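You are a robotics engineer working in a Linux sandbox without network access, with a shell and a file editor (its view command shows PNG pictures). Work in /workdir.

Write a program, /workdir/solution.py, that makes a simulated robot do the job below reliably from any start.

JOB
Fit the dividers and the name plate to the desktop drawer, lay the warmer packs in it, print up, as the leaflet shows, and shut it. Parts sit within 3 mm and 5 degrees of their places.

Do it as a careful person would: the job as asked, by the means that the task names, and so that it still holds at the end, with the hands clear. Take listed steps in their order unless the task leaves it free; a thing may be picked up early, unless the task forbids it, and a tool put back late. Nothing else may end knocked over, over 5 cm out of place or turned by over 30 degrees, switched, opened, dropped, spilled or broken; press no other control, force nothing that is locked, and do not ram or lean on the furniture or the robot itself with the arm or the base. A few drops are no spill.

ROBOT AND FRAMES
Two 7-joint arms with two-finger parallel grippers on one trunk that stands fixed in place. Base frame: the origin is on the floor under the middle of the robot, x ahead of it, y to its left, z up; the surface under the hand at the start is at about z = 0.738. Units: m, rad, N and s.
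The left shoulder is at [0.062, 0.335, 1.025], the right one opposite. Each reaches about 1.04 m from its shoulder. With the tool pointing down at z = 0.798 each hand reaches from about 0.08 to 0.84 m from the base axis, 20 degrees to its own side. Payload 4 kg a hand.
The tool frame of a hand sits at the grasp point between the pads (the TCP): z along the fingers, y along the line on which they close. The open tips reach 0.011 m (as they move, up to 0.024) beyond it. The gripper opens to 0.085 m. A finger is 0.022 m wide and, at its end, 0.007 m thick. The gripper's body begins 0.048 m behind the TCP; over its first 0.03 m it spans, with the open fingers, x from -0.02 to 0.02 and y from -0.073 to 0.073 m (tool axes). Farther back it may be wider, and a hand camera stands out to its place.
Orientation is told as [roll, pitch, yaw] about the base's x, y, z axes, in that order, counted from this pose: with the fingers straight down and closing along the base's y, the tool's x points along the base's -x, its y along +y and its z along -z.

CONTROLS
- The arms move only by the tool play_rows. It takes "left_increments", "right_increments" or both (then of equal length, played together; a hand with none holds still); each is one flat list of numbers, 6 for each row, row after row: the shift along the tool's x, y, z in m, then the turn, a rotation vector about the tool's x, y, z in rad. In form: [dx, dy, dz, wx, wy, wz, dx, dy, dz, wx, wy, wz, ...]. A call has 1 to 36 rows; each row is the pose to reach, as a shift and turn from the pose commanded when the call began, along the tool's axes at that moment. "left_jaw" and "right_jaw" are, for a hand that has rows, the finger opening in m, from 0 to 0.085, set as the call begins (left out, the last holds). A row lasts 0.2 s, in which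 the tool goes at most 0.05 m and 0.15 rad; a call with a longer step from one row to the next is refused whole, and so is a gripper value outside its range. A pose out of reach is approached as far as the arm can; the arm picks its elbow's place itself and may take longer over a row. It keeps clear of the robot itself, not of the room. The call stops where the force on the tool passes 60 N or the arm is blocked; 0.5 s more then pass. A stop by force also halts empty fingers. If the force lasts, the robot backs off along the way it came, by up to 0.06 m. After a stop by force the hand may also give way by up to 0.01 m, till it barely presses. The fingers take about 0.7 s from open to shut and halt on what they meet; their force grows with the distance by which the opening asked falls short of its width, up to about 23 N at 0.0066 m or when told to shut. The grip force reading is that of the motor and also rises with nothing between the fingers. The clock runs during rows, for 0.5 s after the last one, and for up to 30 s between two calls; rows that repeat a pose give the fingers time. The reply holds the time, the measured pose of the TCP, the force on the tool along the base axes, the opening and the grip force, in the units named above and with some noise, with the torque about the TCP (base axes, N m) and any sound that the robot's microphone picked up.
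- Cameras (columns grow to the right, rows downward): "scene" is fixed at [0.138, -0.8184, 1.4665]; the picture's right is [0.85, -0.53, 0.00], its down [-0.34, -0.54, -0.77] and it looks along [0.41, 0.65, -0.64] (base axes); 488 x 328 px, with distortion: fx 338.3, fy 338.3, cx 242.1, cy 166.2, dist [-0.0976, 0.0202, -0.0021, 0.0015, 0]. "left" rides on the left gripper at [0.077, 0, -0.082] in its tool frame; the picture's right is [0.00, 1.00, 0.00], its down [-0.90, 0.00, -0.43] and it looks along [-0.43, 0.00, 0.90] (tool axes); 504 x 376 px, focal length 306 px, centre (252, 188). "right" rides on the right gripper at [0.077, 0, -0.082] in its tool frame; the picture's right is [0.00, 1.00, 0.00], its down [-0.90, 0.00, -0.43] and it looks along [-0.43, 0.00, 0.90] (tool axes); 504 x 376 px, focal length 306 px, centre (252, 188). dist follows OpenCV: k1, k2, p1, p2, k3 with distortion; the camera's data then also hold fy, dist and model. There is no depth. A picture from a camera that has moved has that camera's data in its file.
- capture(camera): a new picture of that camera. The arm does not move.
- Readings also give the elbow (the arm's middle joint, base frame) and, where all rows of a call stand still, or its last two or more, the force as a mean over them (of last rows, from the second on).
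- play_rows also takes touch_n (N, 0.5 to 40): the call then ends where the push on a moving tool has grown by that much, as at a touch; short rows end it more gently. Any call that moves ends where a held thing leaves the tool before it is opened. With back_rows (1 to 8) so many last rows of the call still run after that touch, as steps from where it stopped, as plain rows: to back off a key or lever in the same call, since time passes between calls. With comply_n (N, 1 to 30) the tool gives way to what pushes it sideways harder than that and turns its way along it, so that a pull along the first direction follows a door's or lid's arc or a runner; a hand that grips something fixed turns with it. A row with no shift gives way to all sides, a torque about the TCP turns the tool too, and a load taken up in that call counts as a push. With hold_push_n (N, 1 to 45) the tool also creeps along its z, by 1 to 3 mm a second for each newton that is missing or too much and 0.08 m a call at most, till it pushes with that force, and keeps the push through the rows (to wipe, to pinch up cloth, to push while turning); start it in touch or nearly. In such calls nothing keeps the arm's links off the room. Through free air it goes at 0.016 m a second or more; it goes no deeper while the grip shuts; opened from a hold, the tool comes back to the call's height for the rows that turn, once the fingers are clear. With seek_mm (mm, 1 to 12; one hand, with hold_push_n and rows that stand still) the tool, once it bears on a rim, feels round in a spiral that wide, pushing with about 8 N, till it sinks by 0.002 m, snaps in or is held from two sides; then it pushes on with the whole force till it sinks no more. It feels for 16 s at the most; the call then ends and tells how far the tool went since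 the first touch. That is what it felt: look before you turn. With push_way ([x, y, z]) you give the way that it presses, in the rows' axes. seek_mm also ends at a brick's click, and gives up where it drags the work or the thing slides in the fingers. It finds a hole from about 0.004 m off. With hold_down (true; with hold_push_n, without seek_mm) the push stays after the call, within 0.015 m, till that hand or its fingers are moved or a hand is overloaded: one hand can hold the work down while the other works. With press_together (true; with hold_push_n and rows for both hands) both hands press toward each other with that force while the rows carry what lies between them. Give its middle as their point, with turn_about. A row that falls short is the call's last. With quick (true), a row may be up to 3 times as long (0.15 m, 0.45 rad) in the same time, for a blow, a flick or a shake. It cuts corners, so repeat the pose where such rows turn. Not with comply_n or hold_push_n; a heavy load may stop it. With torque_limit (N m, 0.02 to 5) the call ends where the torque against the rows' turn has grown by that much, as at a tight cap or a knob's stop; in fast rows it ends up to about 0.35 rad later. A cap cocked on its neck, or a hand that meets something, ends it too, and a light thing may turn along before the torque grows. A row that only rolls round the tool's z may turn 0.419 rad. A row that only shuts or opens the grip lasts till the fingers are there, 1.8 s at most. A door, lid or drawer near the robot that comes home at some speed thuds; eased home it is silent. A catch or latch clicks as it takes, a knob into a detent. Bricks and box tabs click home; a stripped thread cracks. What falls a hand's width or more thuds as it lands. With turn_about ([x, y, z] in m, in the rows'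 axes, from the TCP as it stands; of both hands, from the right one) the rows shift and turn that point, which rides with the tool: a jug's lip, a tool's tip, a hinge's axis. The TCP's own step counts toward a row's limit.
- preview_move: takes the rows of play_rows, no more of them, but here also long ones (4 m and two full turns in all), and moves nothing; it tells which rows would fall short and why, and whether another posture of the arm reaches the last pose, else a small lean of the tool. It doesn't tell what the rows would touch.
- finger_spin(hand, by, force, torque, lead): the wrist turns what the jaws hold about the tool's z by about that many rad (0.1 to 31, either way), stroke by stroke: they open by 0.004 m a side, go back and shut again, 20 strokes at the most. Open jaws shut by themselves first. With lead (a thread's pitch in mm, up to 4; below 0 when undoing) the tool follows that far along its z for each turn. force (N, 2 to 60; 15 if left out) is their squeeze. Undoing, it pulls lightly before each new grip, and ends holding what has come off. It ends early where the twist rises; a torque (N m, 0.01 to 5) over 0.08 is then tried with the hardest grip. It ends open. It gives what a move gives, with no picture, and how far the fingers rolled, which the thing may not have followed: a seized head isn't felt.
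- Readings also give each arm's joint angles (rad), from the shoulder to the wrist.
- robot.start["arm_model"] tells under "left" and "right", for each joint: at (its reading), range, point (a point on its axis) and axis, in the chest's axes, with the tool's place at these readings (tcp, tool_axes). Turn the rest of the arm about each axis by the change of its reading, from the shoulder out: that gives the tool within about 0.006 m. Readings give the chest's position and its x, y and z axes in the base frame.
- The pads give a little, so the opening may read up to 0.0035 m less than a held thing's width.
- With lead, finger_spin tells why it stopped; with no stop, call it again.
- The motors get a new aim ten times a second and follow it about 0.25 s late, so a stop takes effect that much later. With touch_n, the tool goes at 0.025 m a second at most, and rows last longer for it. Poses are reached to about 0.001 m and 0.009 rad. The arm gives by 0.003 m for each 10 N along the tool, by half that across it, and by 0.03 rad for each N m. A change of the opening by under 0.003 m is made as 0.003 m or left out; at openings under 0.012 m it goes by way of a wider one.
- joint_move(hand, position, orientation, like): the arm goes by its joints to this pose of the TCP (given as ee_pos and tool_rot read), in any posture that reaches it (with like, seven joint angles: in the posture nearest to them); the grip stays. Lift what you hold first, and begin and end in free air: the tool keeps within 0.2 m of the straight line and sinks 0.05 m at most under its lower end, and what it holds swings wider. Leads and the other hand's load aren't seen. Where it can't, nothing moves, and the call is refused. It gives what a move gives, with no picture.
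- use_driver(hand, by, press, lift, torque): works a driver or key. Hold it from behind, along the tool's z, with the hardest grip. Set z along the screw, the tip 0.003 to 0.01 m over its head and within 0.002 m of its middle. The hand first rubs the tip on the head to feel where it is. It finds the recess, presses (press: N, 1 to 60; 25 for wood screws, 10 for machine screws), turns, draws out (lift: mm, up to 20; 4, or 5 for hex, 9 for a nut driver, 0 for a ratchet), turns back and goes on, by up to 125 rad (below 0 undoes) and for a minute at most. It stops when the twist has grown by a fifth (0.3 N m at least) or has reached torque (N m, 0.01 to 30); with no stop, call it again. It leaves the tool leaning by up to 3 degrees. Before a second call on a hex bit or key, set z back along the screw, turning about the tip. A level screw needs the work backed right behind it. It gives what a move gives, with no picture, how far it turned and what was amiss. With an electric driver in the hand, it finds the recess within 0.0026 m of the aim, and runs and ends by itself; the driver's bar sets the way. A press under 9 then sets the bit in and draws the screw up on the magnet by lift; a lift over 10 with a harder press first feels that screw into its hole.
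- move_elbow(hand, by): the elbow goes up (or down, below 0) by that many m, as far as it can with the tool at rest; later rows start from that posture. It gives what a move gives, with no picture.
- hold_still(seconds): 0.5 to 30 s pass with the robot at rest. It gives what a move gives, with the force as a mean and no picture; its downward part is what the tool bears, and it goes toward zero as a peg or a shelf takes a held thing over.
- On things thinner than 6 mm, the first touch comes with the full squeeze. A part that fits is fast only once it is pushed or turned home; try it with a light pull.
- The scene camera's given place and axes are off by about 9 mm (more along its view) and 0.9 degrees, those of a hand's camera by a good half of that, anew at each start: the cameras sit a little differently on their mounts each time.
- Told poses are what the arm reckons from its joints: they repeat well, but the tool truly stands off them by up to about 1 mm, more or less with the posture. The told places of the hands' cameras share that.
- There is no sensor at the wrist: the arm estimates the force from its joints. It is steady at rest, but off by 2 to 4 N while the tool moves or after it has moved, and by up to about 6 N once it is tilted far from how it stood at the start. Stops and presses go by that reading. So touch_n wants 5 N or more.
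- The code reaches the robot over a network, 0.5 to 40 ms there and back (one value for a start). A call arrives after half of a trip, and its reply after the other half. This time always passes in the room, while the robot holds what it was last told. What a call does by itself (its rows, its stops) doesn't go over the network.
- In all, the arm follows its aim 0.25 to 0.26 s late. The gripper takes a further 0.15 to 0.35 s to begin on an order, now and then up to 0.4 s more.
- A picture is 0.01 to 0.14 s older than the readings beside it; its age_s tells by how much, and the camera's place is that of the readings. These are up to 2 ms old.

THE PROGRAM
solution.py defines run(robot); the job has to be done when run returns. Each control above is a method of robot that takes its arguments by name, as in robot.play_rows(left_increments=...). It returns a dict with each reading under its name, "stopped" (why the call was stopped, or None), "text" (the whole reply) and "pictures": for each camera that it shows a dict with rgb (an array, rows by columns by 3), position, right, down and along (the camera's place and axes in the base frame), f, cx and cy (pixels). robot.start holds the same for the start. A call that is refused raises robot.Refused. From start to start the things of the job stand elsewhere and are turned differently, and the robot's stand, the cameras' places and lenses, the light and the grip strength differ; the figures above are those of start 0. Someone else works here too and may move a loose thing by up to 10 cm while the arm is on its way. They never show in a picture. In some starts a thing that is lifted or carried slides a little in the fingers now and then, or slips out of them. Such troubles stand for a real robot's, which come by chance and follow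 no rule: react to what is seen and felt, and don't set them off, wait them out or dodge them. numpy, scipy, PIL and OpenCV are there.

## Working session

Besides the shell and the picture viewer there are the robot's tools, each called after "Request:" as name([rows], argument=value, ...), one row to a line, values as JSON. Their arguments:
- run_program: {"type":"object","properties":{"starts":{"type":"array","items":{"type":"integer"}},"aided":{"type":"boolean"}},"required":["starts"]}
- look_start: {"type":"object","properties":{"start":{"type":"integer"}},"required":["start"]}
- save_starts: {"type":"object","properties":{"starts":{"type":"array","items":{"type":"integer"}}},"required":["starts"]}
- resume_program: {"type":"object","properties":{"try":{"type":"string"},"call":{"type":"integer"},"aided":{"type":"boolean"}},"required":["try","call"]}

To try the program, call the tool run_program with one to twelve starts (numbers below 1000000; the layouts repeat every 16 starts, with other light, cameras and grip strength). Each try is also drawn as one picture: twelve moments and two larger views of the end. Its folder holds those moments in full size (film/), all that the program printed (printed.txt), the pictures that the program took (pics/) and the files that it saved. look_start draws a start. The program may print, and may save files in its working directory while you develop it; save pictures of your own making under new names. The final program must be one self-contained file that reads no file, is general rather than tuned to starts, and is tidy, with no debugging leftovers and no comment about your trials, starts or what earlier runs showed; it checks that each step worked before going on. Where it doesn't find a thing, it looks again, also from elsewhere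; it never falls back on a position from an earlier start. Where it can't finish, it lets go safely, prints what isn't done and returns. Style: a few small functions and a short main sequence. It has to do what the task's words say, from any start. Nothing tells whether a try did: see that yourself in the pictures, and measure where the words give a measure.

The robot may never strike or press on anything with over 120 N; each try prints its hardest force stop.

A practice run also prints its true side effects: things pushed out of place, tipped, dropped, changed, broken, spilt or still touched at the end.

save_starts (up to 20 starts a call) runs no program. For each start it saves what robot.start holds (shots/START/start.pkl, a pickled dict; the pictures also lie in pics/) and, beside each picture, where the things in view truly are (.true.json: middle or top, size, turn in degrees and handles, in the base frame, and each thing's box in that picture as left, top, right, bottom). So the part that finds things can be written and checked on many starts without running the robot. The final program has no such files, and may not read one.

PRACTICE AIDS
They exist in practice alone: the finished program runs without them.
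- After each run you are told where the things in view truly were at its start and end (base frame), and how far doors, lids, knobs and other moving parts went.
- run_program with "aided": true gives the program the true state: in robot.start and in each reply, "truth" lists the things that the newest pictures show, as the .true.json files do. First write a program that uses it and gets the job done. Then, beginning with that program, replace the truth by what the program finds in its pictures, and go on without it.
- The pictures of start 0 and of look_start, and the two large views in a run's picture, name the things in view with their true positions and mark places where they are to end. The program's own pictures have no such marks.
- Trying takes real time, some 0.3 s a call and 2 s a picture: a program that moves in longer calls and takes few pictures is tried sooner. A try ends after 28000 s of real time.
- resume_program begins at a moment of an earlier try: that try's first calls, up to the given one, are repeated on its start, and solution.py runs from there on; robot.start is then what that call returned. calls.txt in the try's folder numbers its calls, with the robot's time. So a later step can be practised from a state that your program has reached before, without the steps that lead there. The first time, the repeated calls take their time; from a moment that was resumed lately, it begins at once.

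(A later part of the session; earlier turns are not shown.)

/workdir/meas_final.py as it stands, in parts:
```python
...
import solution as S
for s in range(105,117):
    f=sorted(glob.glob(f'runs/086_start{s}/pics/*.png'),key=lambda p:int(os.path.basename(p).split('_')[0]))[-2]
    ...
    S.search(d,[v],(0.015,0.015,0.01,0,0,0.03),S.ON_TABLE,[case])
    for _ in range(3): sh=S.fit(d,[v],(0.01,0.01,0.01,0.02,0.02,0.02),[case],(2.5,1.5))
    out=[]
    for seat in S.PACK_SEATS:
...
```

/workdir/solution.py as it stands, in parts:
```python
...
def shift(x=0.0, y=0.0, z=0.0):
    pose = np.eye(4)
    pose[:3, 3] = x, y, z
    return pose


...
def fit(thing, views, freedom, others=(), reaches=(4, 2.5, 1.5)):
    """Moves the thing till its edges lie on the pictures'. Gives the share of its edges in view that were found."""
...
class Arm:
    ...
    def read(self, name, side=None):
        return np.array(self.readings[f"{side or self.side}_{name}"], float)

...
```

```bash
cd /workdir && python - <<'E'
s=open('meas_final.py').read()
s=s.replace("range(105,117)","(106,107,115)").replace("""    for _ in range(3): sh=S.fit(d,[v],(0.01,0.01,0.01,0.02,0.02,0.02),[case],(2.5,1.5))
""","""    p0=d.pose; best=(0,None)
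    for dx in (-.008,0,.008):
      for dy in (-.008,0,.008):
        for dz in (-.012,-.006,0,.006,.012):
            d.pose=p0@S.shift(dx,dy,dz)
            for _ in range(2): sh=S.fit(d,[v],(0.01,0.01,0.01,0.02,0.02,0.02),[case],(4,2.5,1.5))
            if sh>best[0]: best=(sh,d.pose)
    sh,d.pose=best
""")
exec(s)
E
for s in $(seq 105 116); do echo -n "$s:$(grep -c slipped runs/086_start$s/printed.txt) "; done; echo; grep -l "Not done" runs/086_*/printed.txt runs/083_*/printed.txt; cmp solution.py runs/086_start116/solution.py && echo same
```

```text
106 fit 0.80 packs mm [1.4 1.  0.5 0.2 1.3 0.3 0.7 0.6] max deg 0.8 kinds True dividers [2.2 1.  1.6 0.7]
107 fit 0.87 packs mm [0.2 1.7 0.6 1.1 1.3 0.5 1.  0.4] max deg 1.1 kinds True dividers [2.6 1.7 1.8 1.6]
115 fit 0.87 packs mm [1.2 0.1 1.3 1.9 1.4 0.5 1.  0.8] max deg 0.8 kinds True dividers [3.2 1.1 0.5 1. ]
105:2 106:0 107:0 108:0 109:2 110:3 111:0 112:1 113:1 114:1 115:1 116:0 
same
```

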